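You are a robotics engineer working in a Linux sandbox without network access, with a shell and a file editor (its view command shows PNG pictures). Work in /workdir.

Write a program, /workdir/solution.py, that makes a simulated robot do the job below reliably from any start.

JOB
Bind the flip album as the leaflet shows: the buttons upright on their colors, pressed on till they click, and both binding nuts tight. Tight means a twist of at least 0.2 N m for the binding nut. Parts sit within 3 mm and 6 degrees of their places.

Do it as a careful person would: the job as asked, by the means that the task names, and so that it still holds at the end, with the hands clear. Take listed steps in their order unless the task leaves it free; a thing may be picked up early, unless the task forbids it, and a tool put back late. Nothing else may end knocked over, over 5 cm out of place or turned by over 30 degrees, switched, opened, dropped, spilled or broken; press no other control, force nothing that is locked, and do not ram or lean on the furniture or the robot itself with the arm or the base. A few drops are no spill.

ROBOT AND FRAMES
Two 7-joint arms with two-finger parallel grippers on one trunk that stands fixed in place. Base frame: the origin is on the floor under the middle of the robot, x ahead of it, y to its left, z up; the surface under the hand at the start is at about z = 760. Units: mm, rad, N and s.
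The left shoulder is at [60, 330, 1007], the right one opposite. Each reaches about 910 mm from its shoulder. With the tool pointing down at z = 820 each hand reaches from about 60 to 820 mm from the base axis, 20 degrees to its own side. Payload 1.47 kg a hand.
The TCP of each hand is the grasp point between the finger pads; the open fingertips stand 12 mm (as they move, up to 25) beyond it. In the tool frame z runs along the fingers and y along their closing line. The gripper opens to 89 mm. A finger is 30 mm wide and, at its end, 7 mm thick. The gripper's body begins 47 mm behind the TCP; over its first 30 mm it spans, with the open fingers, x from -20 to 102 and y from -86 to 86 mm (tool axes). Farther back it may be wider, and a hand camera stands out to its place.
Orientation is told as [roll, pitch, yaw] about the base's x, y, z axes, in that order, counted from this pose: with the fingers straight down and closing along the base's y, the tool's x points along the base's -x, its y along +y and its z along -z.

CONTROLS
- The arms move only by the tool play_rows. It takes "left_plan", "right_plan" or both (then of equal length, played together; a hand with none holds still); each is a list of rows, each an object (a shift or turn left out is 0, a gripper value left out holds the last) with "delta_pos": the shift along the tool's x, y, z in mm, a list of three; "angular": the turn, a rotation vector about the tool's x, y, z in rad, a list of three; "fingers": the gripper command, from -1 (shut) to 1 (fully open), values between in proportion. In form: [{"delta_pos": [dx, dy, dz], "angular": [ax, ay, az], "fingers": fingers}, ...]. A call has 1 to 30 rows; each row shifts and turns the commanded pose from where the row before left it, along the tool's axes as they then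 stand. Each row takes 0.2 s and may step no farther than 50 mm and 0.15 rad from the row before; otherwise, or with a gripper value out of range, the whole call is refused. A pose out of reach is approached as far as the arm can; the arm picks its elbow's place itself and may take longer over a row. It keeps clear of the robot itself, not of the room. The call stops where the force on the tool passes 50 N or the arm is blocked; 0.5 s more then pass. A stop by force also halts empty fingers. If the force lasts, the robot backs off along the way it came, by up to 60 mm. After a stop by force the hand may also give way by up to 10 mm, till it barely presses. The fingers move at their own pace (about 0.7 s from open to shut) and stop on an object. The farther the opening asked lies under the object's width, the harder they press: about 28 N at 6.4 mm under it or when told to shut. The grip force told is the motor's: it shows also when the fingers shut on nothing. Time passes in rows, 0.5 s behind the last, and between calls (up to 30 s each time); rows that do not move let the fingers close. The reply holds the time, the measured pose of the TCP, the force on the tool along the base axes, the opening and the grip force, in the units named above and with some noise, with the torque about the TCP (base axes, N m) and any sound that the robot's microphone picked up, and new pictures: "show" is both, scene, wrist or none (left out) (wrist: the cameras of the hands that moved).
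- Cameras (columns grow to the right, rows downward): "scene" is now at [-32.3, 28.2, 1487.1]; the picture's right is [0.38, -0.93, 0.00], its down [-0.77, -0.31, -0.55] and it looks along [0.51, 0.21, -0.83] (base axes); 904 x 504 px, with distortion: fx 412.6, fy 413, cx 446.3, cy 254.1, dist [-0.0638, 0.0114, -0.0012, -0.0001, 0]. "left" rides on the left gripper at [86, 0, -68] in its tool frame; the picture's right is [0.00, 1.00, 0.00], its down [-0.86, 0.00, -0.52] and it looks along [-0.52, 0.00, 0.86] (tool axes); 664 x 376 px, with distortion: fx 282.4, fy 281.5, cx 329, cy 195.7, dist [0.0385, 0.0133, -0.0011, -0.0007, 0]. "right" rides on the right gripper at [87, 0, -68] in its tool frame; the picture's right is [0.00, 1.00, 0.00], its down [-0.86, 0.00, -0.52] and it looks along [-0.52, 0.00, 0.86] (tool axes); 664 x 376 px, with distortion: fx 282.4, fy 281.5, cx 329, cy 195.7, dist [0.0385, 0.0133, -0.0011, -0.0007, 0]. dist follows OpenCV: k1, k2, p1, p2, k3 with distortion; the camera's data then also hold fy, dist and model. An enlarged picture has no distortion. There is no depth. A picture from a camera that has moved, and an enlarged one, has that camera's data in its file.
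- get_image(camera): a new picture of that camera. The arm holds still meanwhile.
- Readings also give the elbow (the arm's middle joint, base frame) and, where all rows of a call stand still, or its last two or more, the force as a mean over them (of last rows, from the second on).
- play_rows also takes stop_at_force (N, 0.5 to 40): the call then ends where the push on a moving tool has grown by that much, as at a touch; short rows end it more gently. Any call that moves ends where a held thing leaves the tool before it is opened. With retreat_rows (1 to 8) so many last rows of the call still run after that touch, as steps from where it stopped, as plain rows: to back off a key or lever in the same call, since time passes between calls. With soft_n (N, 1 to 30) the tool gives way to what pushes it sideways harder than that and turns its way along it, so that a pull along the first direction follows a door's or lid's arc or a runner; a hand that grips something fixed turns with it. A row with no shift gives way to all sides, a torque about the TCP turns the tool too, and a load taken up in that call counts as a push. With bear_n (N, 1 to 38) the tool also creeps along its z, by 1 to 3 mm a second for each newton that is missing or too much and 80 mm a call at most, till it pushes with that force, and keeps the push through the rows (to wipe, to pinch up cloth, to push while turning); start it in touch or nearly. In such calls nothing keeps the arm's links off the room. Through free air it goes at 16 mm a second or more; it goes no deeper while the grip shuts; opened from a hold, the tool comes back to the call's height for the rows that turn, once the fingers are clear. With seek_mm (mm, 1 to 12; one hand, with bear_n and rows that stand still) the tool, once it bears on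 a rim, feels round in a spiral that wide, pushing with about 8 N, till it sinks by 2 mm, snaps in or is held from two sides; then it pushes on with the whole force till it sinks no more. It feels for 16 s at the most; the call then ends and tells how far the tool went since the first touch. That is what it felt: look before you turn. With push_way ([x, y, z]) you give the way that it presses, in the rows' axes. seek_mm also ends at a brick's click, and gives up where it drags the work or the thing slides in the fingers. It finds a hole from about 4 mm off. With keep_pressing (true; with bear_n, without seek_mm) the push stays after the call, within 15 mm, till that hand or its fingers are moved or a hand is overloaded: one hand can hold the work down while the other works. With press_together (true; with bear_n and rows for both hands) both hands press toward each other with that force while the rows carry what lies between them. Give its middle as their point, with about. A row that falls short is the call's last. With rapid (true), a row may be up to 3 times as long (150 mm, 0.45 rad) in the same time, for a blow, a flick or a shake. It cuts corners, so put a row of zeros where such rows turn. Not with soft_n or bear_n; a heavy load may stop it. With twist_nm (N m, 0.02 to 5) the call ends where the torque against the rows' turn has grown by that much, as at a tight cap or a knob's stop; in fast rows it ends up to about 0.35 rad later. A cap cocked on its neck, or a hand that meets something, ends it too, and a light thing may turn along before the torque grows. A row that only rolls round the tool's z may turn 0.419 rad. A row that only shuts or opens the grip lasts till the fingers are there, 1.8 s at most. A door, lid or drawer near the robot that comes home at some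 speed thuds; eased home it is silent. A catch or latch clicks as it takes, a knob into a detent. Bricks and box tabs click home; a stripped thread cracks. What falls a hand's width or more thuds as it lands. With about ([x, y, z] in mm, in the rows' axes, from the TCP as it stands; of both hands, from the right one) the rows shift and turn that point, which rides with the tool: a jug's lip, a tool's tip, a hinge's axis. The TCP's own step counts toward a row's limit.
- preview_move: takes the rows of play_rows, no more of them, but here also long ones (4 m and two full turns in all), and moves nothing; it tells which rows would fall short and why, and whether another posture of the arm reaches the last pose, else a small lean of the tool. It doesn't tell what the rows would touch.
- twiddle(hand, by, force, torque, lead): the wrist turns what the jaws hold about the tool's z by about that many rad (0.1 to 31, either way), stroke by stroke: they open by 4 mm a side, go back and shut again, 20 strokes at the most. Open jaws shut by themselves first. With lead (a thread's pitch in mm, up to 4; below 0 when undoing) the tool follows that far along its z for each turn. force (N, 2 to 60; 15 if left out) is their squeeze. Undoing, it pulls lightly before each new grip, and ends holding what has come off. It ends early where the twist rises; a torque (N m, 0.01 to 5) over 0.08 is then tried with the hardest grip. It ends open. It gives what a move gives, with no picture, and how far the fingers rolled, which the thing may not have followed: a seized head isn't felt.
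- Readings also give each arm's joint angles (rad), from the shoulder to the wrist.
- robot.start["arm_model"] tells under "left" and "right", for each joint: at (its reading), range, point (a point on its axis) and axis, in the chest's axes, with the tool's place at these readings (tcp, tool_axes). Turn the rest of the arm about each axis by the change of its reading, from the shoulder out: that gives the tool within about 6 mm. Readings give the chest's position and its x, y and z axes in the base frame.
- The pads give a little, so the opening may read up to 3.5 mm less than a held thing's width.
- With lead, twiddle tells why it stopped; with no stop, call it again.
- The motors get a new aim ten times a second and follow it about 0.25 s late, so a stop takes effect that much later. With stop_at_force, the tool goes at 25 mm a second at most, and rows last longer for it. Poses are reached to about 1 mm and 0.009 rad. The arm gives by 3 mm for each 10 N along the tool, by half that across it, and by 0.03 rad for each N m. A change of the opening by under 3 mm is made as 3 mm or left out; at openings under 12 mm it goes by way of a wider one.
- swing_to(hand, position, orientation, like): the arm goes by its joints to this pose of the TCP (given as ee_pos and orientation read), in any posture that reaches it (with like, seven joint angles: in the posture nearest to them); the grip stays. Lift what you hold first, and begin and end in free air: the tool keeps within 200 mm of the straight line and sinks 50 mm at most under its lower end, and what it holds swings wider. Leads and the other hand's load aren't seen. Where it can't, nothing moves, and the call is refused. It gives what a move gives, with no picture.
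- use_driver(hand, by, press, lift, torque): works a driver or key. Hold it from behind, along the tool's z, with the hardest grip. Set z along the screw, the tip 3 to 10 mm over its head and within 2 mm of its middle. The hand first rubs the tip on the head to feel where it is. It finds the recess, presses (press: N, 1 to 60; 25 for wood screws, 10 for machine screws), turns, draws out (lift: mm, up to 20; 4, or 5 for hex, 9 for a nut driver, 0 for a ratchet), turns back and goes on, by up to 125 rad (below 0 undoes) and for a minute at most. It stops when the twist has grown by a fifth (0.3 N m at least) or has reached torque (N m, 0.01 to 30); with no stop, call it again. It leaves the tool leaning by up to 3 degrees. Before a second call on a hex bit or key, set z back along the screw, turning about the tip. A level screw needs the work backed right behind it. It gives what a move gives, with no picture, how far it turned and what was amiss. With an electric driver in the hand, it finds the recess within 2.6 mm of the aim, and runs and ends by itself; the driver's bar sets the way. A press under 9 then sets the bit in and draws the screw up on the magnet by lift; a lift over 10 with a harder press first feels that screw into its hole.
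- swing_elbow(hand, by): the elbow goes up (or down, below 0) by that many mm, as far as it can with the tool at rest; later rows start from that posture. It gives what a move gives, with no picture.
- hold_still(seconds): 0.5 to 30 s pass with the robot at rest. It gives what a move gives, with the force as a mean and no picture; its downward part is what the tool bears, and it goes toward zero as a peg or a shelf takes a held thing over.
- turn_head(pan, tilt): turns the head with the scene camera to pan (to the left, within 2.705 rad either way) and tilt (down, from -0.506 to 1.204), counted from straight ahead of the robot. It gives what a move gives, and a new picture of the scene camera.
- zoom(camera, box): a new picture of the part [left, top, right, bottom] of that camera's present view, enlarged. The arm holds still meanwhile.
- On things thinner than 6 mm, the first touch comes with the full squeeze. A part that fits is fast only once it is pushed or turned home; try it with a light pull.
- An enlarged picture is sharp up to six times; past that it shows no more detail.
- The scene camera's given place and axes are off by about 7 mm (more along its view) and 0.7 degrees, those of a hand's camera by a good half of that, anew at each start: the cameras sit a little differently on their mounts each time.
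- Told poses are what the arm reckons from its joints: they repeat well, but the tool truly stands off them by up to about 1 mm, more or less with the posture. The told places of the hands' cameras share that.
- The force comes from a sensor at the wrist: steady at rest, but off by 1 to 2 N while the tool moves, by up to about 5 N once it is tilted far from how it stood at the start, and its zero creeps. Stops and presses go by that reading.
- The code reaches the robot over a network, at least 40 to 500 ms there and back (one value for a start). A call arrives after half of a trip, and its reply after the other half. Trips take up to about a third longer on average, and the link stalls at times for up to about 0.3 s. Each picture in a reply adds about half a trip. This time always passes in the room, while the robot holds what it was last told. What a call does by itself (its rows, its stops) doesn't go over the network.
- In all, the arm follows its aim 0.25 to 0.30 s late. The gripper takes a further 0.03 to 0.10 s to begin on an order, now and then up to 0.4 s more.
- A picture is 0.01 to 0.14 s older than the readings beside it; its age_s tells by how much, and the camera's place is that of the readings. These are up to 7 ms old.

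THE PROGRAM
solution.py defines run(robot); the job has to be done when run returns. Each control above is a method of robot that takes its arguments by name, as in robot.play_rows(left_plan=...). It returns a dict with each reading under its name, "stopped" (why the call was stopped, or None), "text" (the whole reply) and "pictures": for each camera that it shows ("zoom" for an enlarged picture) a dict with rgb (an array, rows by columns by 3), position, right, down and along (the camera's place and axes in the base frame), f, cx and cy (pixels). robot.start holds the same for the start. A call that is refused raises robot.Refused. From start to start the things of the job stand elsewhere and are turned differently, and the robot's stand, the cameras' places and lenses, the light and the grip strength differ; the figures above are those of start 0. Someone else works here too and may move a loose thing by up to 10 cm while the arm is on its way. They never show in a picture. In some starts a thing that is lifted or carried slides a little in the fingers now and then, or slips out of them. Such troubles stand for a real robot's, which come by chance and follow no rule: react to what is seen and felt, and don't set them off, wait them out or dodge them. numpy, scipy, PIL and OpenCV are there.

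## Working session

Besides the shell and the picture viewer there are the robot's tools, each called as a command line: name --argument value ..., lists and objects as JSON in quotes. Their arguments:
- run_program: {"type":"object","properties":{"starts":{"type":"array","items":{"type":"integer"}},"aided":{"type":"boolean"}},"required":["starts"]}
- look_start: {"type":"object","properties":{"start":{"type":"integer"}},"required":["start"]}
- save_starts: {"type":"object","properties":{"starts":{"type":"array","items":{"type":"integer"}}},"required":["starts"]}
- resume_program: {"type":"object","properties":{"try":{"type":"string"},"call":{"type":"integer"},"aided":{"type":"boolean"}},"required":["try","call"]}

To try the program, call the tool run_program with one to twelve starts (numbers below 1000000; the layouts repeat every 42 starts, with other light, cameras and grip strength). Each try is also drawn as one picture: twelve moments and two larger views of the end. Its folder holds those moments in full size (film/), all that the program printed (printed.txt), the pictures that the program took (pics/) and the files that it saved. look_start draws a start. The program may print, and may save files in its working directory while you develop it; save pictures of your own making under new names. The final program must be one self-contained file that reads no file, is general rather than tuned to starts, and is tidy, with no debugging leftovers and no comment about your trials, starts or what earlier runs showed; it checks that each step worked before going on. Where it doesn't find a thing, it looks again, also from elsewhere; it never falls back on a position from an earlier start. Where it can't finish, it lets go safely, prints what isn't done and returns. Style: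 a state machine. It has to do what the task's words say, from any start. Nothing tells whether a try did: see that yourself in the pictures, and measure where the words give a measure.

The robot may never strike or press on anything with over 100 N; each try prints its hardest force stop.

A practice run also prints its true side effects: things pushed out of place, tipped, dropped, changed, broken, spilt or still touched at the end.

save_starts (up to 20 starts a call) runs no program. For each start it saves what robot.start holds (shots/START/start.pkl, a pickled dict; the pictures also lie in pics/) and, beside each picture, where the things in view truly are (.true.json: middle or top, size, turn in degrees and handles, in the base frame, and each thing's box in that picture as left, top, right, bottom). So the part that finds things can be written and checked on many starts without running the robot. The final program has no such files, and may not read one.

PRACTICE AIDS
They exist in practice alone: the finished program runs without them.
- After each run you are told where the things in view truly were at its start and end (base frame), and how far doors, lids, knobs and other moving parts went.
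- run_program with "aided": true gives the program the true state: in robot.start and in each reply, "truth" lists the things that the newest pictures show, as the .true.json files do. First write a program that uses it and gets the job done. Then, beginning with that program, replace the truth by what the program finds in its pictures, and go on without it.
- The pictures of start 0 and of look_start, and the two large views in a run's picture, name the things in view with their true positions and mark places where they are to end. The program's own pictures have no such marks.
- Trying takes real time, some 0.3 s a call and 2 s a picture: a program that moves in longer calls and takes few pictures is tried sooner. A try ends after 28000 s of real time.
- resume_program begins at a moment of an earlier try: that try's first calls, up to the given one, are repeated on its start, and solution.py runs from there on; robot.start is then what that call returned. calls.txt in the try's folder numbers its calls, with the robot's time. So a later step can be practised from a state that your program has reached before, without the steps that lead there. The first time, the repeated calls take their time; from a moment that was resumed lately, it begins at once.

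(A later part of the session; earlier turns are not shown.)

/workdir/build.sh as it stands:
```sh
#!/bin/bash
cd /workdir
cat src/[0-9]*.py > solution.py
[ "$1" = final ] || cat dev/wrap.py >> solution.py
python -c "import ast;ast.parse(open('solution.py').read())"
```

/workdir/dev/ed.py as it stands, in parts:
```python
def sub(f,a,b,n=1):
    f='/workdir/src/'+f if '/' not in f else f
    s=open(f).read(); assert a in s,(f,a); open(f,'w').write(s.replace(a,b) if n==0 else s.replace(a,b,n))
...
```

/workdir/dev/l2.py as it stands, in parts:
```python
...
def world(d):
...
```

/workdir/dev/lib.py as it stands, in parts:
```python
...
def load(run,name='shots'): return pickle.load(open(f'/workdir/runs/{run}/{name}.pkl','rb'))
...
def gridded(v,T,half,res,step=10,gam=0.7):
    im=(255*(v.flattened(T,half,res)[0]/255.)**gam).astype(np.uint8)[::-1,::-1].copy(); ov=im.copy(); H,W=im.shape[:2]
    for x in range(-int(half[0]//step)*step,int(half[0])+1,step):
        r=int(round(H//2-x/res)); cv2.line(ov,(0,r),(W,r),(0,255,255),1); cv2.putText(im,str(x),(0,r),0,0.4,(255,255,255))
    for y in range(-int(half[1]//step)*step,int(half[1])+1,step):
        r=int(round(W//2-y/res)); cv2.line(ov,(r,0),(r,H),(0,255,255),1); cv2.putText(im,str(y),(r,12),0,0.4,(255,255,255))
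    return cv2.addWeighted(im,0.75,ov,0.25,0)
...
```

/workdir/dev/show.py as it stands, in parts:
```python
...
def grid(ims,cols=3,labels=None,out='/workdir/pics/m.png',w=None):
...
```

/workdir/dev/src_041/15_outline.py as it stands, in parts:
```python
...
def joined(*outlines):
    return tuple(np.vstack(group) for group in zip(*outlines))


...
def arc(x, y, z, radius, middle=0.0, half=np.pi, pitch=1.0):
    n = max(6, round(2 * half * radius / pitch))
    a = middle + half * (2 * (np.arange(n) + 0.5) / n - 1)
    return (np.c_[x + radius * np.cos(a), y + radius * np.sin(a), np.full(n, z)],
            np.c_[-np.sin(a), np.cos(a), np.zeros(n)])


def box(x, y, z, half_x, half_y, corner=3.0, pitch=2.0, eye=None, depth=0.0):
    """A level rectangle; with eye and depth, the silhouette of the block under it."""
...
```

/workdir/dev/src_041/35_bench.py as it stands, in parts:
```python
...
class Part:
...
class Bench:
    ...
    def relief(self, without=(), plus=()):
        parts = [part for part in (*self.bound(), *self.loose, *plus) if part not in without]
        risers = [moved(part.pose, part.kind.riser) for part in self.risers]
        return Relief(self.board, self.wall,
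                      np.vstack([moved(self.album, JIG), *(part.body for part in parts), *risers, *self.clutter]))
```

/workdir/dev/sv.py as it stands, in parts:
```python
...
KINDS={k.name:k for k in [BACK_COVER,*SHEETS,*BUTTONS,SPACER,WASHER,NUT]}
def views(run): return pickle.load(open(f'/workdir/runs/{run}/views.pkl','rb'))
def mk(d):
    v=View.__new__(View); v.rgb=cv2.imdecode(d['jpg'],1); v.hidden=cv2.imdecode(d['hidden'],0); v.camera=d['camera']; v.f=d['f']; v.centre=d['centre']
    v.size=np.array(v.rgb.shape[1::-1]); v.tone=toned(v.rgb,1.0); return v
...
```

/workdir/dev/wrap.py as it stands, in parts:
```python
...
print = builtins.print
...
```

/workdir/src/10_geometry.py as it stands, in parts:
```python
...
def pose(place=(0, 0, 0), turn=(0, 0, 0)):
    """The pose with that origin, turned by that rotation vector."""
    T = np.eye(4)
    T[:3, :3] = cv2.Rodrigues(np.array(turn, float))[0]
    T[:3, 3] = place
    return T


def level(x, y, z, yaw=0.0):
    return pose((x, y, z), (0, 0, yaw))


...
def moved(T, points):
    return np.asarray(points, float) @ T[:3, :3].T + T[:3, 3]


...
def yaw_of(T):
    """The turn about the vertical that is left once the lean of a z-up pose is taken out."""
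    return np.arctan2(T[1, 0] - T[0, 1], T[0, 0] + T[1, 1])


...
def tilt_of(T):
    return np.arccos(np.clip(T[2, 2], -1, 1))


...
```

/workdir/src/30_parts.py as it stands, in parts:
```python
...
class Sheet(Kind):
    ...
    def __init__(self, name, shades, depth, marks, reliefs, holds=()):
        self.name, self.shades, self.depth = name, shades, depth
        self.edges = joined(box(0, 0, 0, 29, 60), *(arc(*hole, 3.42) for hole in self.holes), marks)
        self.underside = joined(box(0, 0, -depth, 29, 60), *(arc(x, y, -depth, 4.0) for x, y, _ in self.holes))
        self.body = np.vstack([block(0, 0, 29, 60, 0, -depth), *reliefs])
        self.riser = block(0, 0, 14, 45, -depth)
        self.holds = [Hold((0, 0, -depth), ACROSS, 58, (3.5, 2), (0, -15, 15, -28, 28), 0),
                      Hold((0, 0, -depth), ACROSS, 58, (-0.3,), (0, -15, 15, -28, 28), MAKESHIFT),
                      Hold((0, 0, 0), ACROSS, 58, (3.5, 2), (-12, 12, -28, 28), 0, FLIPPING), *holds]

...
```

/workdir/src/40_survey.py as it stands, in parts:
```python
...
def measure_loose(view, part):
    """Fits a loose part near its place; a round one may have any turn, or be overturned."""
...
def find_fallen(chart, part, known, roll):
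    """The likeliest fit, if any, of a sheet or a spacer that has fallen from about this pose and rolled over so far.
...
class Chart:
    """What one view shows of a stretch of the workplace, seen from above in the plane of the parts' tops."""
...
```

```bash
cd /workdir; for s in 3 9 12 17; do echo == $s; awk '/FLIP (orange|front)/{f=1} f' runs/042_start$s/log.txt | grep 'fallen\|measure.*tilt 1[0-9][0-9]\|SEARCH' | cut -c1-210 | head -6; done; cat dev/sv.py; cd dev; python sv.py 042_start0 46 47 48 49
```

```text
== 3
  340.2 SEARCH step 7 (after call 205)
  369.1    fallen#46 orange page 0.65 shift [ 28.78 -81.8  -41.21] [474.31 -77.48 782.46] yaw -91.7 lean [-6.5  2.8] | err [ 56.41 -65.25  13.54] true yaw -149.0 tilt 177
  389.8    measure#47 orange page 0.39 shift [ 0.06 -6.45 -2.  ] tilt 0 [474.33 -84.04 780.47] yaw -89.9 lean [0.3 0.1] | err [ 56.33 -72.05  11.57] true yaw -149.0 tilt 177
  399.0    measure#48 orange page 0.43 shift [-6.55 -8.71 -1.7 ] tilt 2 [467.69 -86.31 780.76] yaw -89.6 lean [ 0.9 -1.8] | err [ 49.62 -74.34  11.86] true yaw -149.0 tilt 177
  399.0    fallen#50 orange page 0.66 shift [-37.59 -83.81 -40.53] [407.9  -79.58 781.34] yaw -98.7 lean [-178.8   13.3] | err [-10.1  -67.56   8.24] true yaw -149.0 tilt 177
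  430.8    measure#51 orange page 0.66 shift [ -2.85 -10.6    3.38] tilt 180 [404.01 -94.16 778.22] yaw -34.4 lean [-159.2  -83.9] | err [-13.99 -82.16   5.12] true yaw -149.0 tilt 177
== 9
  381.8 SEARCH step 7 (after call 203)
  413.4    fallen#47 orange page 0.60 shift [-10.54  -5.95 -30.81] [435.22 -50.92 791.22] yaw -74.9 lean [-144.3  -21.6] | err [ 4.04 -6.76 17.48] true yaw -178.0 tilt 177
  449.5    measure#48 orange page 0.49 shift [ 1.04  0.39 -3.46] tilt 144 [436.03 -49.01 782.52] yaw -82.5 lean [-143.6  -12. ] | err [ 4.92 -4.78  8.82] true yaw -178.0 tilt 177
  456.2    measure#49 orange page 0.29 shift [3.47 3.61 2.84] tilt 146 [438.4  -45.83 788.8 ] yaw -59.7 lean [-142.2  -32.8] | err [ 7.13 -1.68 15.06] true yaw -178.0 tilt 177
  466.1    measure#50 orange page 0.43 shift [-7.05  5.72  0.61] tilt 158 [427.95 -43.87 786.49] yaw -80.8 lean [-157.2  -15.7] | err [-3.13 -0.08 12.54] true yaw -178.0 tilt 177
  466.1    fallen#51 orange page 0.70 shift [-23.52 -78.87 -35.04] [ 422.3  -124.28  786.84] yaw -61.8 lean [-171.6  -42.5] | err [ -8.73 -81.17  12.74] true yaw -178.0 tilt 177
== 12
  430.6 SEARCH step 7 (after call 205)
  464.4    fallen#48 orange page 0.73 shift [ -3.03 -28.71 -47.06] [572.5  451.   774.84] yaw -22.6 lean [ 27.8 165.4] | err [-0.06  3.92  1.79] true yaw -87.0 tilt 170
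  497.1    measure#49 orange page 0.62 shift [ 0.25 -1.42  0.55] tilt 168 [572.74 449.41 774.89] yaw -6.3 lean [  4.3 168.2] | err [0.16 2.4  1.83] true yaw -87.0 tilt 170
  501.8    measure#50 orange page 0.59 shift [-0.05 -3.9  -0.9 ] tilt 170 [572.42 446.93 773.43] yaw 1.7 lean [ -7.6 169.4] | err [-0.2  -0.05  0.37] true yaw -87.0 tilt 170
  547.7 SEARCH step 7 (after call 236)
  592.5 SEARCH step 7 (after call 258)
== 17
  624.4 SEARCH step 9 (after call 287)
  651.5    fallen#61 front cover 0.63 shift [  0.42  31.67 -51.62] [625.48 261.19 769.46] yaw -118.0 lean [-152.2  -89. ] | err [ 0.45 -1.76  0.56] true yaw -92.0 tilt 174
  684.0    measure#62 front cover 0.59 shift [-0.85  5.72 -0.08] tilt 174 [624.83 265.5  772.88] yaw 42.8 lean [-61.5 162.9] | err [-0.08  2.53  3.99] true yaw -92.0 tilt 174
  693.3    measure#63 front cover 0.60 shift [-1.92  4.05  1.6 ] tilt 179 [623.6  263.77 774.55] yaw 43.8 lean [  64.3 -166.9] | err [-1.41  0.77  5.65] true yaw -92.0 tilt 174
  756.3 SEARCH step 9 (after call 318)
  800.3 SEARCH step 9 (after call 340)
"""sv.py run ids... : draw kept views"""
from lib import *
KINDS={k.name:k for k in [BACK_COVER,*SHEETS,*BUTTONS,SPACER,WASHER,NUT]}
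def views(run): return pickle.load(open(f'/workdir/runs/{run}/views.pkl','rb'))
def mk(d):
    v=View.__new__(View); v.rgb=cv2.imdecode(d['jpg'],1); v.hidden=cv2.imdecode(d['hidden'],0); v.camera=d['camera']; v.f=d['f']; v.centre=d['centre']
    v.size=np.array(v.rgb.shape[1::-1]); v.tone=toned(v.rgb,1.0); return v
def bench_of(d):
    b=Bench(levelled(d['album'],BOARD_Z)); b.album=d['album']; b.done=d['done']; return b
def picture(d,T=None):
    v=mk(d); T=d['T'][1] if T is None else T
    if d['tag']=='mark': im=draw(v,T,lambda _,e:globals()[d['kind']](e))
    elif d['kind']=='chart': im=(255*(v.rgb/255.)**0.7).astype(np.uint8)
    else: im=draw(v,T,lambda _,e:(KINDS[d['kind']].shape if tilt_of(T)>0.7 and KINDS[d['kind']].topples else KINDS[d['kind']].outline)(e))
    im[(v.hidden>0)&(cv2.erode(v.hidden,np.ones((3,3)))==0)]=(255,0,255)
    return im
if __name__=='__main__':
    ims=[]
    for a in sys.argv[1:]:
        if '_' in a: V=views(a)
        else: ims.append(picture(V[int(a)]))
    grid(ims,2)
```

View /workdir/pics/m.png

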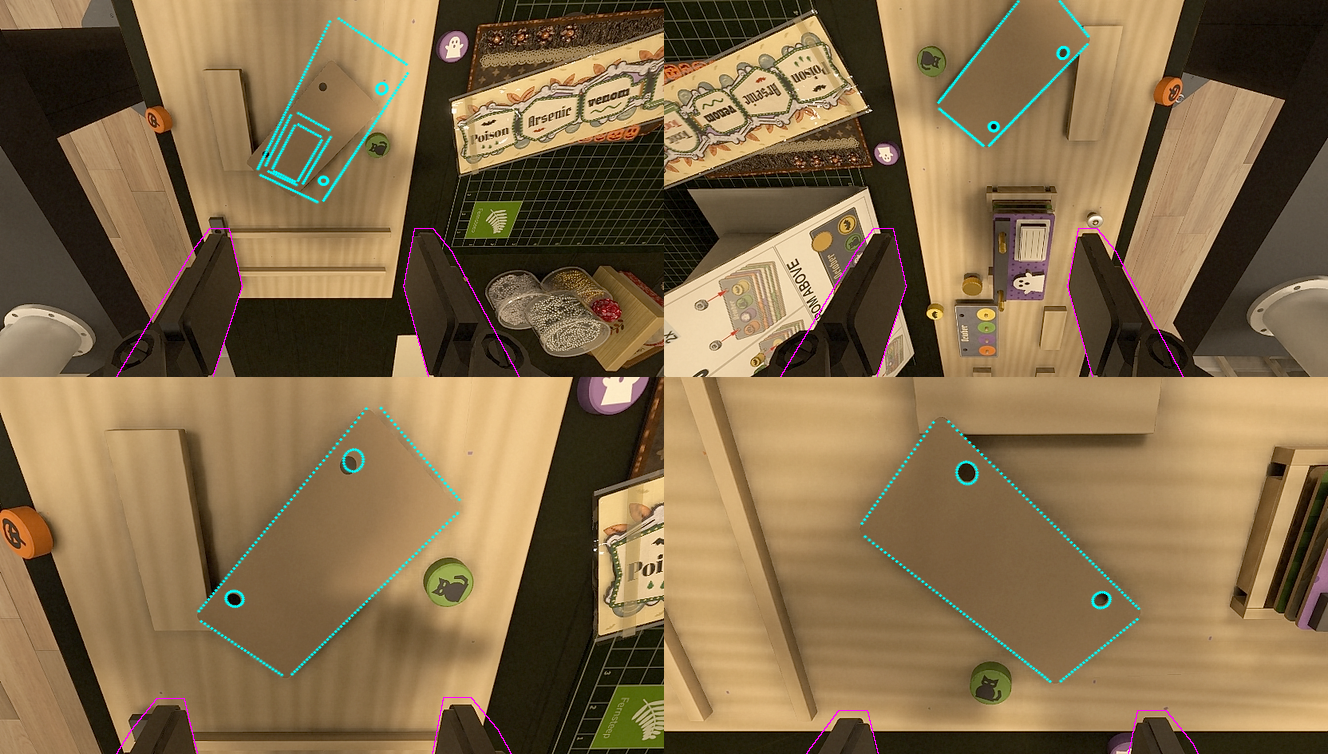

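```bash
cd /workdir/dev; cat > t8.py <<'EOF'
from sv import *
ims=[]
for run,i in (('042_start0',49),('042_start12',50),('042_start17',63)):
    d=views(run)[i]; v=mk(d); T=d['T'][1]; k=KINDS[d['kind']]
    F=T@pose(turn=(0,np.pi,0))@level(0,0,k.depth*0)
    F=T@level(0,0,-k.depth)@pose(turn=(0,np.pi,0))
    im=gridded(v,F@level(0,0,0,np.pi/2),(36,68),0.11,10,0.8); ims.append(im); print(moved(np.linalg.inv(F),v.camera[:3,3]))
grid(ims,1)
EOF
python t8.py
```

```text
[-56.38 -45.7  177.48]
[-29.34  26.12 193.41]
[-56.72 -42.87 175.07]
```

View /workdir/pics/m.png

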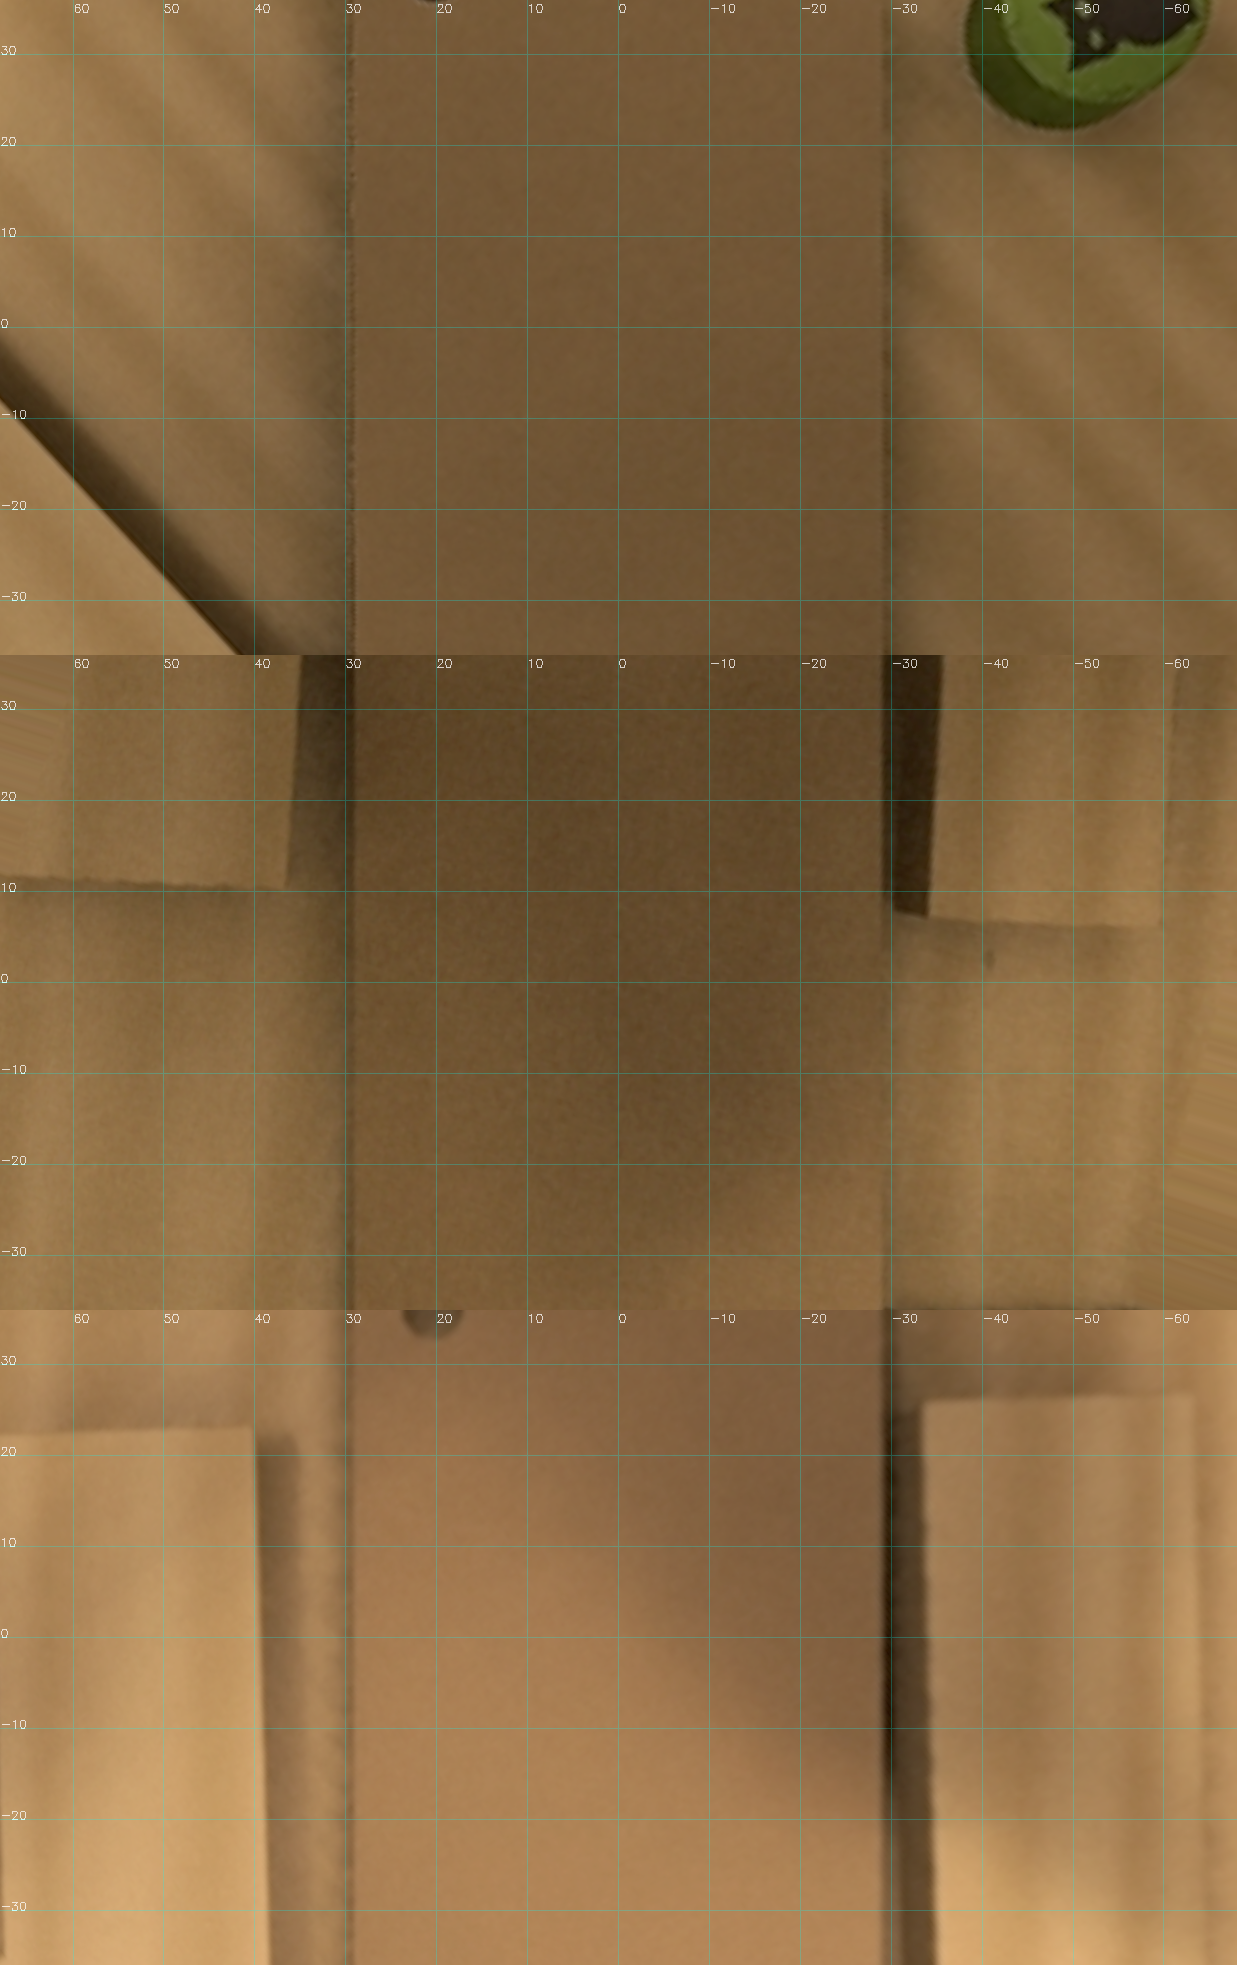

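```bash
cd /workdir/dev; cat > t8.py <<'EOF'
from sv import *
cases=[(r,i) for r,ids in (('042_start0',(48,49)),('042_start12',(49,50)),('042_start17',(62,63)),('042_start3',(51,)),('042_start9',(48,50))) for i in ids]
D=[(views(r)[i]) for r,i in cases]
for rad,bp,hp in ((4,2,1),(3.4,2,1),(3.7,2,1),(3.4,3,0.5),(3.7,3,0.5),(4,3,0.5),(3.7,4,0.4)):
    out=[]
    for d in D:
        k=KINDS[d['kind']]; k.underside=joined(box(0,0,-k.depth,29,60,pitch=bp),*(arc(x,y,-k.depth,rad,pitch=hp) for x,y,_ in k.holes))
        s=measure_loose(mk(d),Part(k,d['T'][0])); t=[t for t in d['truth'] if t['name'].split()[0]==k.name.split()[0] or k.name in t['name']][0]
        e=s.part.middle-t['centre']; out.append(f'{s.score:.2f}/{np.hypot(*e[:2]):.1f}/{np.degrees(tilt_of(s.part.pose))-t["tilt"]:.0f}')
    print(rad,bp,hp,*out,flush=True)
EOF
export OMP_NUM_THREADS=1; python t8.py
```

```text
4 2 1 0.54/2.1/-3 0.56/0.4/-1 0.62/2.5/-2 0.59/0.7/-0 0.59/2.5/0 0.60/1.6/5 0.66/83.3/3 0.49/8.3/-33 0.43/3.3/-19
3.4 2 1 0.73/0.7/-0 0.74/0.6/0 0.85/0.7/-0 0.81/0.7/-1 0.63/2.4/-0 0.81/0.2/1 0.69/83.3/3 0.48/8.4/-33 0.46/3.2/-18
3.7 2 1 0.60/0.7/-0 0.61/0.5/-0 0.67/2.3/-1 0.65/0.7/-0 0.60/2.5/-0 0.69/0.3/1 0.67/83.3/3 0.49/7.8/-32 0.45/3.3/-19
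3.4 3 0.5 0.81/0.7/0 0.83/0.6/0 0.89/0.7/-1 0.86/0.7/-1 0.56/2.4/3 0.86/0.2/1 0.49/83.3/3 0.41/5.7/-30 0.44/3.2/-18
3.7 3 0.5 0.57/0.7/-0 0.58/0.4/-1 0.58/1.0/-4 0.59/0.8/-0 0.51/2.4/0 0.61/0.4/2 0.48/83.4/3 0.40/7.6/-30 0.40/3.2/-19
4 3 0.5 0.49/0.7/-1 0.48/0.1/-1 0.52/2.0/-1 0.50/0.5/-6 0.49/2.4/3 0.47/1.6/5 0.47/83.4/3 0.44/7.8/-30 0.35/3.6/-21
3.7 4 0.4 0.58/0.8/-10 0.54/0.3/-0 0.54/0.9/-4 0.55/0.5/-3 0.46/2.5/-0 0.59/0.1/-0 0.38/83.4/3 0.38/7.5/-30 0.36/2.9/-19
```

```bash
cd /workdir; PYTHONPATH=dev python - <<'EOF'
from ed import *
sub('30_parts.py',"joined(box(0, 0, -depth, 29, 60), *(arc(x, y, -depth, 4.0) for x, y, _ in self.holes))","joined(box(0, 0, -depth, 29, 60, pitch=3), *(arc(x, y, -depth, 3.42, pitch=0.5) for x, y, _ in self.holes))")
EOF
cd dev; cat l2.py l3.py two.sh
```

```text
from sv import *
import os
def cases():
    for run in sorted(os.path.basename(p) for p in glob.glob('/workdir/runs/04[0-9]_start*')):
        try: V=views(run)
        except Exception: continue
        for i,d in enumerate(V):
            if d['tag']=='fallen': yield run,i,d
def world(d):
    b=bench_of(d); k=KINDS[d['kind']]; known=b.bound(); lost=[]
    for t in d['truth']:
        n=t['name']
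        kk=SPACER if 'spacer' in n else next((s for s in SHEETS if s.name.split()[0] in n),None) if 'album' in n else None
        if kk is None: continue
        c=np.array(t['centre']); p=Part(kk,level(c[0],c[1],c[2]+(3 if kk is SPACER else -2),np.radians(t['yaw']+90)))
        if any(o.kind is kk and np.linalg.norm(o.middle-p.middle)<5 for o in b.bound()): continue
        if t['tilt']<1 and abs(t['foot_top_z'][0]-775)<0.6 and abs(t['yaw']+90)<2: known.append(p); b.risers.append(p)
        elif kk is k: lost.append(t)
    return b,k,known,lost
if __name__=='__main__':
    C=[c for c in cases()]
    pickle.dump(C,open('/tmp/fallen.pkl','wb'))
    for run,i,d in C:
        b,k,known,lost=world(d)
        print(run,i,k.name,[(t['centre'],t['yaw'],t['tilt']) for t in lost],'| found',desc(d['T'][1]) if not np.allclose(*d['T']) else None)
from l2 import *
C=pickle.load(open('/tmp/fallen.pkl','rb'))
C=[c for c in C if c[2]['kind']!='spacer' or (c[0],c[1])==('041_start45',60)]
for run,i,d in C[int(sys.argv[1])::2]:
  for roll in (np.pi,):
    b,k,known,lost=world(d); t0=time.time()
    if roll and k is SPACER: continue
    ch=Chart(mk(d),b.relief(),(0,0,11),(170,170))
    o=find_fallen(ch,Part(k,d['T'][0]),known,roll)
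    e=min((np.linalg.norm(o[0].part.middle+(o[0].part.pose[:3,2]*2.6 if k is not SPACER else 0)-t['centre']) for t in lost),default=-1) if o else -1
    print(run,i,int(roll),k.name,[(t['centre'],t['yaw'],t['tilt']) for t in lost],'|',f'{o[0].score:.2f} err {e:.1f} tilt {np.degrees(tilt_of(o[0].part.pose)):.0f}' if o else None,f'{time.time()-t0:.0f}s',flush=True)
#!/bin/bash
cd /workdir/dev; export OMP_NUM_THREADS=1
f=$1; shift
(python $f 0 "$@" > /tmp/a0 & python $f 1 "$@" > /tmp/a1; wait); sort /tmp/a0 /tmp/a1
```

```bash
cd /workdir/dev; export OMP_NUM_THREADS=1; python l2.py > /dev/null; cat > l9.py <<'EOF'
from l2 import *
C=pickle.load(open('/tmp/fallen.pkl','rb'))
C=[c for c in C if c[0].startswith('042') or c[0]=='041_start61']
seen=set(); D=[]
for c in C:
    key=(c[0],round(c[2]['camera'][0,3]),round(c[2]['camera'][1,3]))
    if key not in seen and c[2]['kind']!='spacer': seen.add(key); D.append(c)
for run,i,d in D[int(sys.argv[1])::2]:
    b,k,known,lost=world(d); t0=time.time()
    ch=Chart(mk(d),b.relief(),(0,0,11),(170,170))
    o=find_fallen(ch,Part(k,d['T'][0]),known,np.pi)
    e=min((np.linalg.norm(o[0].part.middle+(o[0].part.pose[:3,2]*2.6)-t['centre']) for t in lost),default=-1) if o else -1
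    print(run,i,k.name,d['T'][0][:2,3].round(),np.degrees(yaw_of(d['T'][0])).round(),[(t['centre'],t['yaw']+90,t['tilt']) for t in lost],'|',f'{o[0].score:.2f} err {e:.1f} tilt {np.degrees(tilt_of(o[0].part.pose)):.0f}' if o else None,f'{time.time()-t0:.0f}s',flush=True)
EOF
./two.sh l9.py
```

```text
041_start61 26 green page [478. 208.] 1.0 [([476.0, 228.0, 790.0], 0.0, 3)] | None 16s
041_start61 31 green page [478. 208.] 1.0 [([476.0, 228.0, 790.0], 0.0, 3)] | None 16s
041_start61 85 front cover [478. 208.] 0.0 [([459.0, 220.0, 777.0], -7.0, 156)] | 0.60 err 8.7 tilt 158 15s
042_start0 43 orange page [505.  29.] -30.0 [([490.0, 4.0, 771.0], -43.0, 178)] | 0.86 err 1.2 tilt 178 15s
042_start0 46 orange page [505.  29.] -30.0 [([490.0, 4.0, 771.0], -43.0, 178)] | 0.82 err 1.5 tilt 177 15s
042_start12 43 orange page [575. 480.] 0.0 [([573.0, 447.0, 771.0], 3.0, 170)] | None 15s
042_start12 46 orange page [575. 480.] 0.0 [([573.0, 447.0, 771.0], 3.0, 170)] | 0.89 err 1.2 tilt 170 16s
042_start17 57 front cover [625. 229.] -0.0 [([625.0, 263.0, 768.0], -2.0, 174)] | 0.72 err 0.9 tilt 173 16s
042_start17 60 front cover [625. 229.] -0.0 [([625.0, 263.0, 768.0], -2.0, 174)] | 0.81 err 2.5 tilt 173 16s
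042_start3 43 orange page [445.   4.] -60.0 [([418.0, -12.0, 771.0], -59.0, 177)] | None 17s
042_start3 46 orange page [445.   4.] -60.0 [([418.0, -12.0, 771.0], -59.0, 177)] | 0.64 err 1.7 tilt 175 16s
042_start5 46 orange page [625. 379.] 180.0 [([629.0, 405.0, 771.0], 168.0, 177)] | 0.64 err 1.1 tilt 178 17s
042_start5 49 orange page [625. 379.] 180.0 [([629.0, 405.0, 771.0], 168.0, 177)] | None 16s
042_start9 43 orange page [446. -45.] -60.0 [([431.0, -43.0, 772.0], -88.0, 177)] | 0.72 err 2.0 tilt 179 16s
042_start9 46 orange page [446. -45.] -60.0 [([431.0, -43.0, 772.0], -88.0, 177)] | None 16s
```

```bash
cd /workdir; ./build.sh; cat dev/exp_flip2.py >> solution.py
```

```text
(no output)
```

run_program --starts '[0,3,5,9,17]' --aided true

```text
start 0: the program ran to its end; ended at 2316 s after 847 calls; force stops 0; side effects: none; picture: runs/043_start0/film.png
truly, at the start (base frame, mm): spacer strip middle [387.0, -140.0, 778.0], turned -90.0 degrees; green album page middle [423.0, 345.0, 779.0], turned -90.0 degrees; spacer strip middle [431.0, -140.0, 778.0], turned -90.0 degrees; cream album page middle [527.0, 500.0, 779.0], turned -90.0 degrees; spacer strip middle [475.0, -140.0, 778.0], turned -90.0 degrees; purple album page middle [423.0, 15.0, 779.0], turned -90.0 degrees; spacer strip middle [519.0, -140.0, 778.0], turned -90.0 degrees; orange album page middle [423.0, 500.0, 779.0], turned -90.0 degrees; spacer strip middle [563.0, -140.0, 778.0], turned -90.0 degrees; album front cover middle [527.0, 345.0, 778.0], turned -90.0 degrees; washer middle [395.0, 210.0, 776.0], turned -90.0 degrees; washer middle [395.0, 150.0, 776.0], turned -90.0 degrees; pumpkin button middle [354.0, 18.0, 769.0], turned -111.0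 degrees; ghost button middle [606.0, 75.0, 765.0], turned 5.0 degrees; cat button middle [552.0, -6.0, 771.0], turned 70.0 degrees; bat button middle [584.0, 306.0, 771.0], turned 86.0 degrees
truly, at the end (base frame, mm): spacer strip middle [495.0, 179.0, 816.0], turned -91.0 degrees; green album page middle [475.0, 180.0, 791.0], turned -90.0 degrees; spacer strip middle [495.0, 179.0, 800.0], turned -90.0 degrees; cream album page middle [475.0, 179.0, 799.0], turned -90.0 degrees; spacer strip middle [495.0, 180.0, 784.0], turned -90.0 degrees; purple album page middle [476.0, 180.0, 807.0], turned -90.0 degrees; spacer strip middle [495.0, 179.0, 792.0], turned -90.0 degrees; orange album page middle [476.0, 179.0, 815.0], turned -90.0 degrees; spacer strip middle [496.0, 179.0, 808.0], turned -90.0 degrees; album front cover middle [475.0, 180.0, 822.0], turned -91.0 degrees; washer middle [495.0, 140.0, 823.0], turned 160.0 degrees; washer middle [496.0, 220.0, 823.0], turned 147.0 degrees; pumpkin button middle [463.0, 222.0, 827.0], turned -92.0 degrees; ghost button middle [463.0, 194.0, 827.0], turned -91.0 degrees; cat button middle [462.0, 166.0, 827.0], turned -91.0 degrees; bat button middle [462.0, 138.0, 827.0], turned -91.0 degrees
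The album is bound.

start 3: the program ran to its end; ended at 1496 s after 388 calls; force stops 0; side effects: none; picture: runs/043_start3/film.png
truly, at the start (base frame, mm): spacer strip middle [337.0, -90.0, 778.0], turned -90.0 degrees; green album page middle [373.0, 395.0, 779.0], turned -90.0 degrees; spacer strip middle [381.0, -90.0, 778.0], turned -90.0 degrees; cream album page middle [477.0, 550.0, 779.0], turned -90.0 degrees; spacer strip middle [425.0, -90.0, 778.0], turned -90.0 degrees; purple album page middle [373.0, 65.0, 779.0], turned -90.0 degrees; spacer strip middle [469.0, -90.0, 778.0], turned -90.0 degrees; orange album page middle [373.0, 550.0, 779.0], turned -90.0 degrees; spacer strip middle [513.0, -90.0, 778.0], turned -90.0 degrees; album front cover middle [477.0, 395.0, 778.0], turned -90.0 degrees; washer middle [345.0, 260.0, 776.0], turned -90.0 degrees; washer middle [345.0, 200.0, 776.0], turned -90.0 degrees; pumpkin button middle [467.0, 93.0, 771.0], turned -131.0 degrees; ghost button middle [543.0, 88.0, 770.0], turned 115.0 degrees; cat button middle [547.0, 250.0, 768.0], turned -12.0 degrees; bat button middle [505.0, 271.0, 771.0], turned 57.0 degrees
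truly, at the end (base frame, mm): spacer strip middle [445.0, 230.0, 815.0], turned -91.0 degrees; green album page middle [425.0, 231.0, 791.0], turned -90.0 degrees; spacer strip middle [445.0, 230.0, 799.0], turned -90.0 degrees; cream album page middle [425.0, 230.0, 799.0], turned -90.0 degrees; spacer strip middle [446.0, 231.0, 784.0], turned -90.0 degrees; purple album page middle [425.0, 231.0, 806.0], turned -90.0 degrees; spacer strip middle [445.0, 231.0, 792.0], turned -90.0 degrees; orange album page middle [425.0, 230.0, 814.0], turned -90.0 degrees; spacer strip middle [445.0, 231.0, 807.0], turned -90.0 degrees; album front cover middle [423.0, 469.0, 768.0], turned 89.0 degrees; washer middle [345.0, 260.0, 776.0], turned -90.0 degrees; washer middle [345.0, 200.0, 776.0], turned -90.0 degrees; pumpkin button middle [467.0, 93.0, 771.0], turned -131.0 degrees; ghost button middle [543.0, 88.0, 770.0], turned 115.0 degrees; cat button middle [547.0, 250.0, 768.0], turned -13.0 degrees; bat button middle [505.0, 271.0, 771.0], turned 57.0 degrees
Not done: front cover, pumpkin button, ghost button, cat button, bat button, washer, washer, nut, nut

start 5: the program ran to its end; ended at 1667 s after 761 calls; force stops 0; side effects: none; picture: runs/043_start5/film.png
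truly, at the start (base frame, mm): spacer strip middle [537.0, -240.0, 778.0], turned -90.0 degrees; green album page middle [573.0, 245.0, 779.0], turned -90.0 degrees; spacer strip middle [581.0, -240.0, 778.0], turned -90.0 degrees; cream album page middle [677.0, 400.0, 779.0], turned -90.0 degrees; spacer strip middle [625.0, -240.0, 778.0], turned -90.0 degrees; purple album page middle [573.0, -85.0, 779.0], turned -90.0 degrees; spacer strip middle [669.0, -240.0, 778.0], turned -90.0 degrees; orange album page middle [573.0, 400.0, 779.0], turned -90.0 degrees; spacer strip middle [713.0, -240.0, 778.0], turned -90.0 degrees; album front cover middle [677.0, 245.0, 778.0], turned -90.0 degrees; washer middle [545.0, 110.0, 776.0], turned -90.0 degrees; washer middle [545.0, 50.0, 776.0], turned -90.0 degrees; pumpkin button middle [503.0, -193.0, 768.0], turned -24.0 degrees; ghost button middle [725.0, 3.0, 771.0], turned 40.0 degrees; cat button middle [632.0, -36.0, 771.0], turned -51.0 degrees; bat button middle [755.0, -300.0, 765.0], turned -137.0 degrees
truly, at the end (base frame, mm): green album page middle [625.0, 79.0, 791.0], turned -90.0 degrees; cream album page middle [625.0, 79.0, 799.0], turned -90.0 degrees; purple album page middle [625.0, 80.0, 806.0], turned -90.0 degrees; orange album page middle [625.0, 80.0, 814.0], turned -90.0 degrees; album front cover middle [625.0, 79.0, 822.0], turned -90.0 degrees; washer middle [644.0, 120.0, 823.0], turned 70.0 degrees; washer middle [649.0, 40.0, 831.0], turned -86.0 degrees; pumpkin button middle [612.0, 121.0, 826.0], turned -90.0 degrees; ghost button middle [612.0, 93.0, 826.0], turned -90.0 degrees; cat button middle [612.0, 65.0, 826.0], turned -90.0 degrees; bat button middle [612.0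, 37.0, 826.0], turned -90.0 degrees; binding nut middle [711.0, -85.0, 775.0], turned -174.0 degrees; binding nut middle [666.0, -17.0, 775.0], turned 51.0 degrees
Not done: washer, nut, nut

start 9: the program ran to its end; ended at 758 s after 335 calls; force stops 0; side effects: none; picture: runs/043_start9/film.png
truly, at the start (base frame, mm): spacer strip middle [337.0, -140.0, 778.0], turned -90.0 degrees; green album page middle [373.0, 345.0, 779.0], turned -90.0 degrees; spacer strip middle [381.0, -140.0, 778.0], turned -90.0 degrees; cream album page middle [477.0, 500.0, 779.0], turned -90.0 degrees; spacer strip middle [425.0, -140.0, 778.0], turned -90.0 degrees; purple album page middle [373.0, 15.0, 779.0], turned -90.0 degrees; spacer strip middle [469.0, -140.0, 778.0], turned -90.0 degrees; orange album page middle [373.0, 500.0, 779.0], turned -90.0 degrees; spacer strip middle [513.0, -140.0, 778.0], turned -90.0 degrees; album front cover middle [477.0, 345.0, 778.0], turned -90.0 degrees; washer middle [345.0, 210.0, 776.0], turned -90.0 degrees; washer middle [345.0, 150.0, 776.0], turned -90.0 degrees; pumpkin button middle [558.0, 35.0, 765.0], turned 62.0 degrees; ghost button middle [552.0, 223.0, 765.0], turned -33.0 degrees; cat button middle [488.0, 121.0, 771.0], turned 103.0 degrees; bat button middle [535.0, -38.0, 771.0], turned -3.0 degrees
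truly, at the end (base frame, mm): spacer strip middle [337.0, -140.0, 778.0], turned -90.0 degrees; green album page middle [425.0, 180.0, 791.0], turned -90.0 degrees; spacer strip middle [445.0, 180.0, 800.0], turned -90.0 degrees; cream album page middle [425.0, 181.0, 799.0], turned -90.0 degrees; spacer strip middle [446.0, 180.0, 784.0], turned -90.0 degrees; purple album page middle [425.0, 180.0, 807.0], turned -90.0 degrees; spacer strip middle [445.0, 180.0, 792.0], turned -90.0 degrees; orange album page middle [473.0, -12.0, 770.0], turned -146.0 degrees; spacer strip middle [445.0, 180.0, 808.0], turned -90.0 degrees; album front cover middle [478.0, 345.0, 778.0], turned -89.0 degrees; washer middle [345.0, 210.0, 776.0], turned -90.0 degrees; washer middle [345.0, 150.0, 776.0], turned -90.0 degrees; pumpkin button middle [558.0, 35.0, 765.0], turned 62.0 degrees; ghost button middle [552.0, 223.0, 765.0], turned -33.0 degrees; cat button middle [488.0, 121.0, 771.0], turned 103.0 degrees; bat button middle [535.0, -38.0, 771.0], turned -3.0 degrees
Not done: orange page, spacer, front cover, pumpkin button, ghost button, cat button, bat button, washer, washer, nut, nut

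start 17: the program ran to its end; ended at 1573 s after 380 calls; force stops 0; side effects: none; picture: runs/043_start17/film.png
truly, at the start (base frame, mm): spacer strip middle [537.0, -240.0, 778.0], turned -90.0 degrees; green album page middle [573.0, 245.0, 779.0], turned -90.0 degrees; spacer strip middle [581.0, -240.0, 778.0], turned -90.0 degrees; cream album page middle [677.0, 400.0, 779.0], turned -90.0 degrees; spacer strip middle [625.0, -240.0, 778.0], turned -90.0 degrees; purple album page middle [573.0, -85.0, 779.0], turned -90.0 degrees; spacer strip middle [669.0, -240.0, 778.0], turned -90.0 degrees; orange album page middle [573.0, 400.0, 779.0], turned -90.0 degrees; spacer strip middle [713.0, -240.0, 778.0], turned -90.0 degrees; album front cover middle [677.0, 245.0, 778.0], turned -90.0 degrees; washer middle [545.0, 110.0, 776.0], turned -90.0 degrees; washer middle [545.0, 50.0, 776.0], turned -90.0 degrees; pumpkin button middle [757.0, -254.0, 765.0], turned -123.0 degrees; ghost button middle [671.0, -330.0, 769.0], turned -83.0 degrees; cat button middle [645.0, -103.0, 771.0], turned 23.0 degrees; bat button middle [643.0, -153.0, 771.0], turned -133.0 degrees
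truly, at the end (base frame, mm): spacer strip middle [645.0, 80.0, 815.0], turned 90.0 degrees; green album page middle [625.0, 80.0, 791.0], turned -90.0 degrees; spacer strip middle [646.0, 81.0, 799.0], turned 90.0 degrees; cream album page middle [626.0, 80.0, 799.0], turned -90.0 degrees; spacer strip middle [645.0, 80.0, 784.0], turned 90.0 degrees; purple album page middle [625.0, 81.0, 806.0], turned -90.0 degrees; spacer strip middle [645.0, 81.0, 792.0], turned 90.0 degrees; orange album page middle [625.0, 80.0, 814.0], turned -90.0 degrees; spacer strip middle [645.0, 81.0, 807.0], turned 90.0 degrees; album front cover middle [626.0, 265.0, 768.0], turned -93.0 degrees; washer middle [545.0, 110.0, 776.0], turned -90.0 degrees; washer middle [545.0, 50.0, 776.0], turned -90.0 degrees; pumpkin button middle [757.0, -254.0, 765.0], turned -123.0 degrees; ghost button middle [671.0, -331.0, 769.0], turned -83.0 degrees; cat button middle [645.0, -103.0, 771.0], turned 23.0 degrees; bat button middle [643.0, -153.0, 771.0], turned -133.0 degrees
Not done: front cover, pumpkin button, ghost button, cat button, bat button, washer, washer, nut, nut
```

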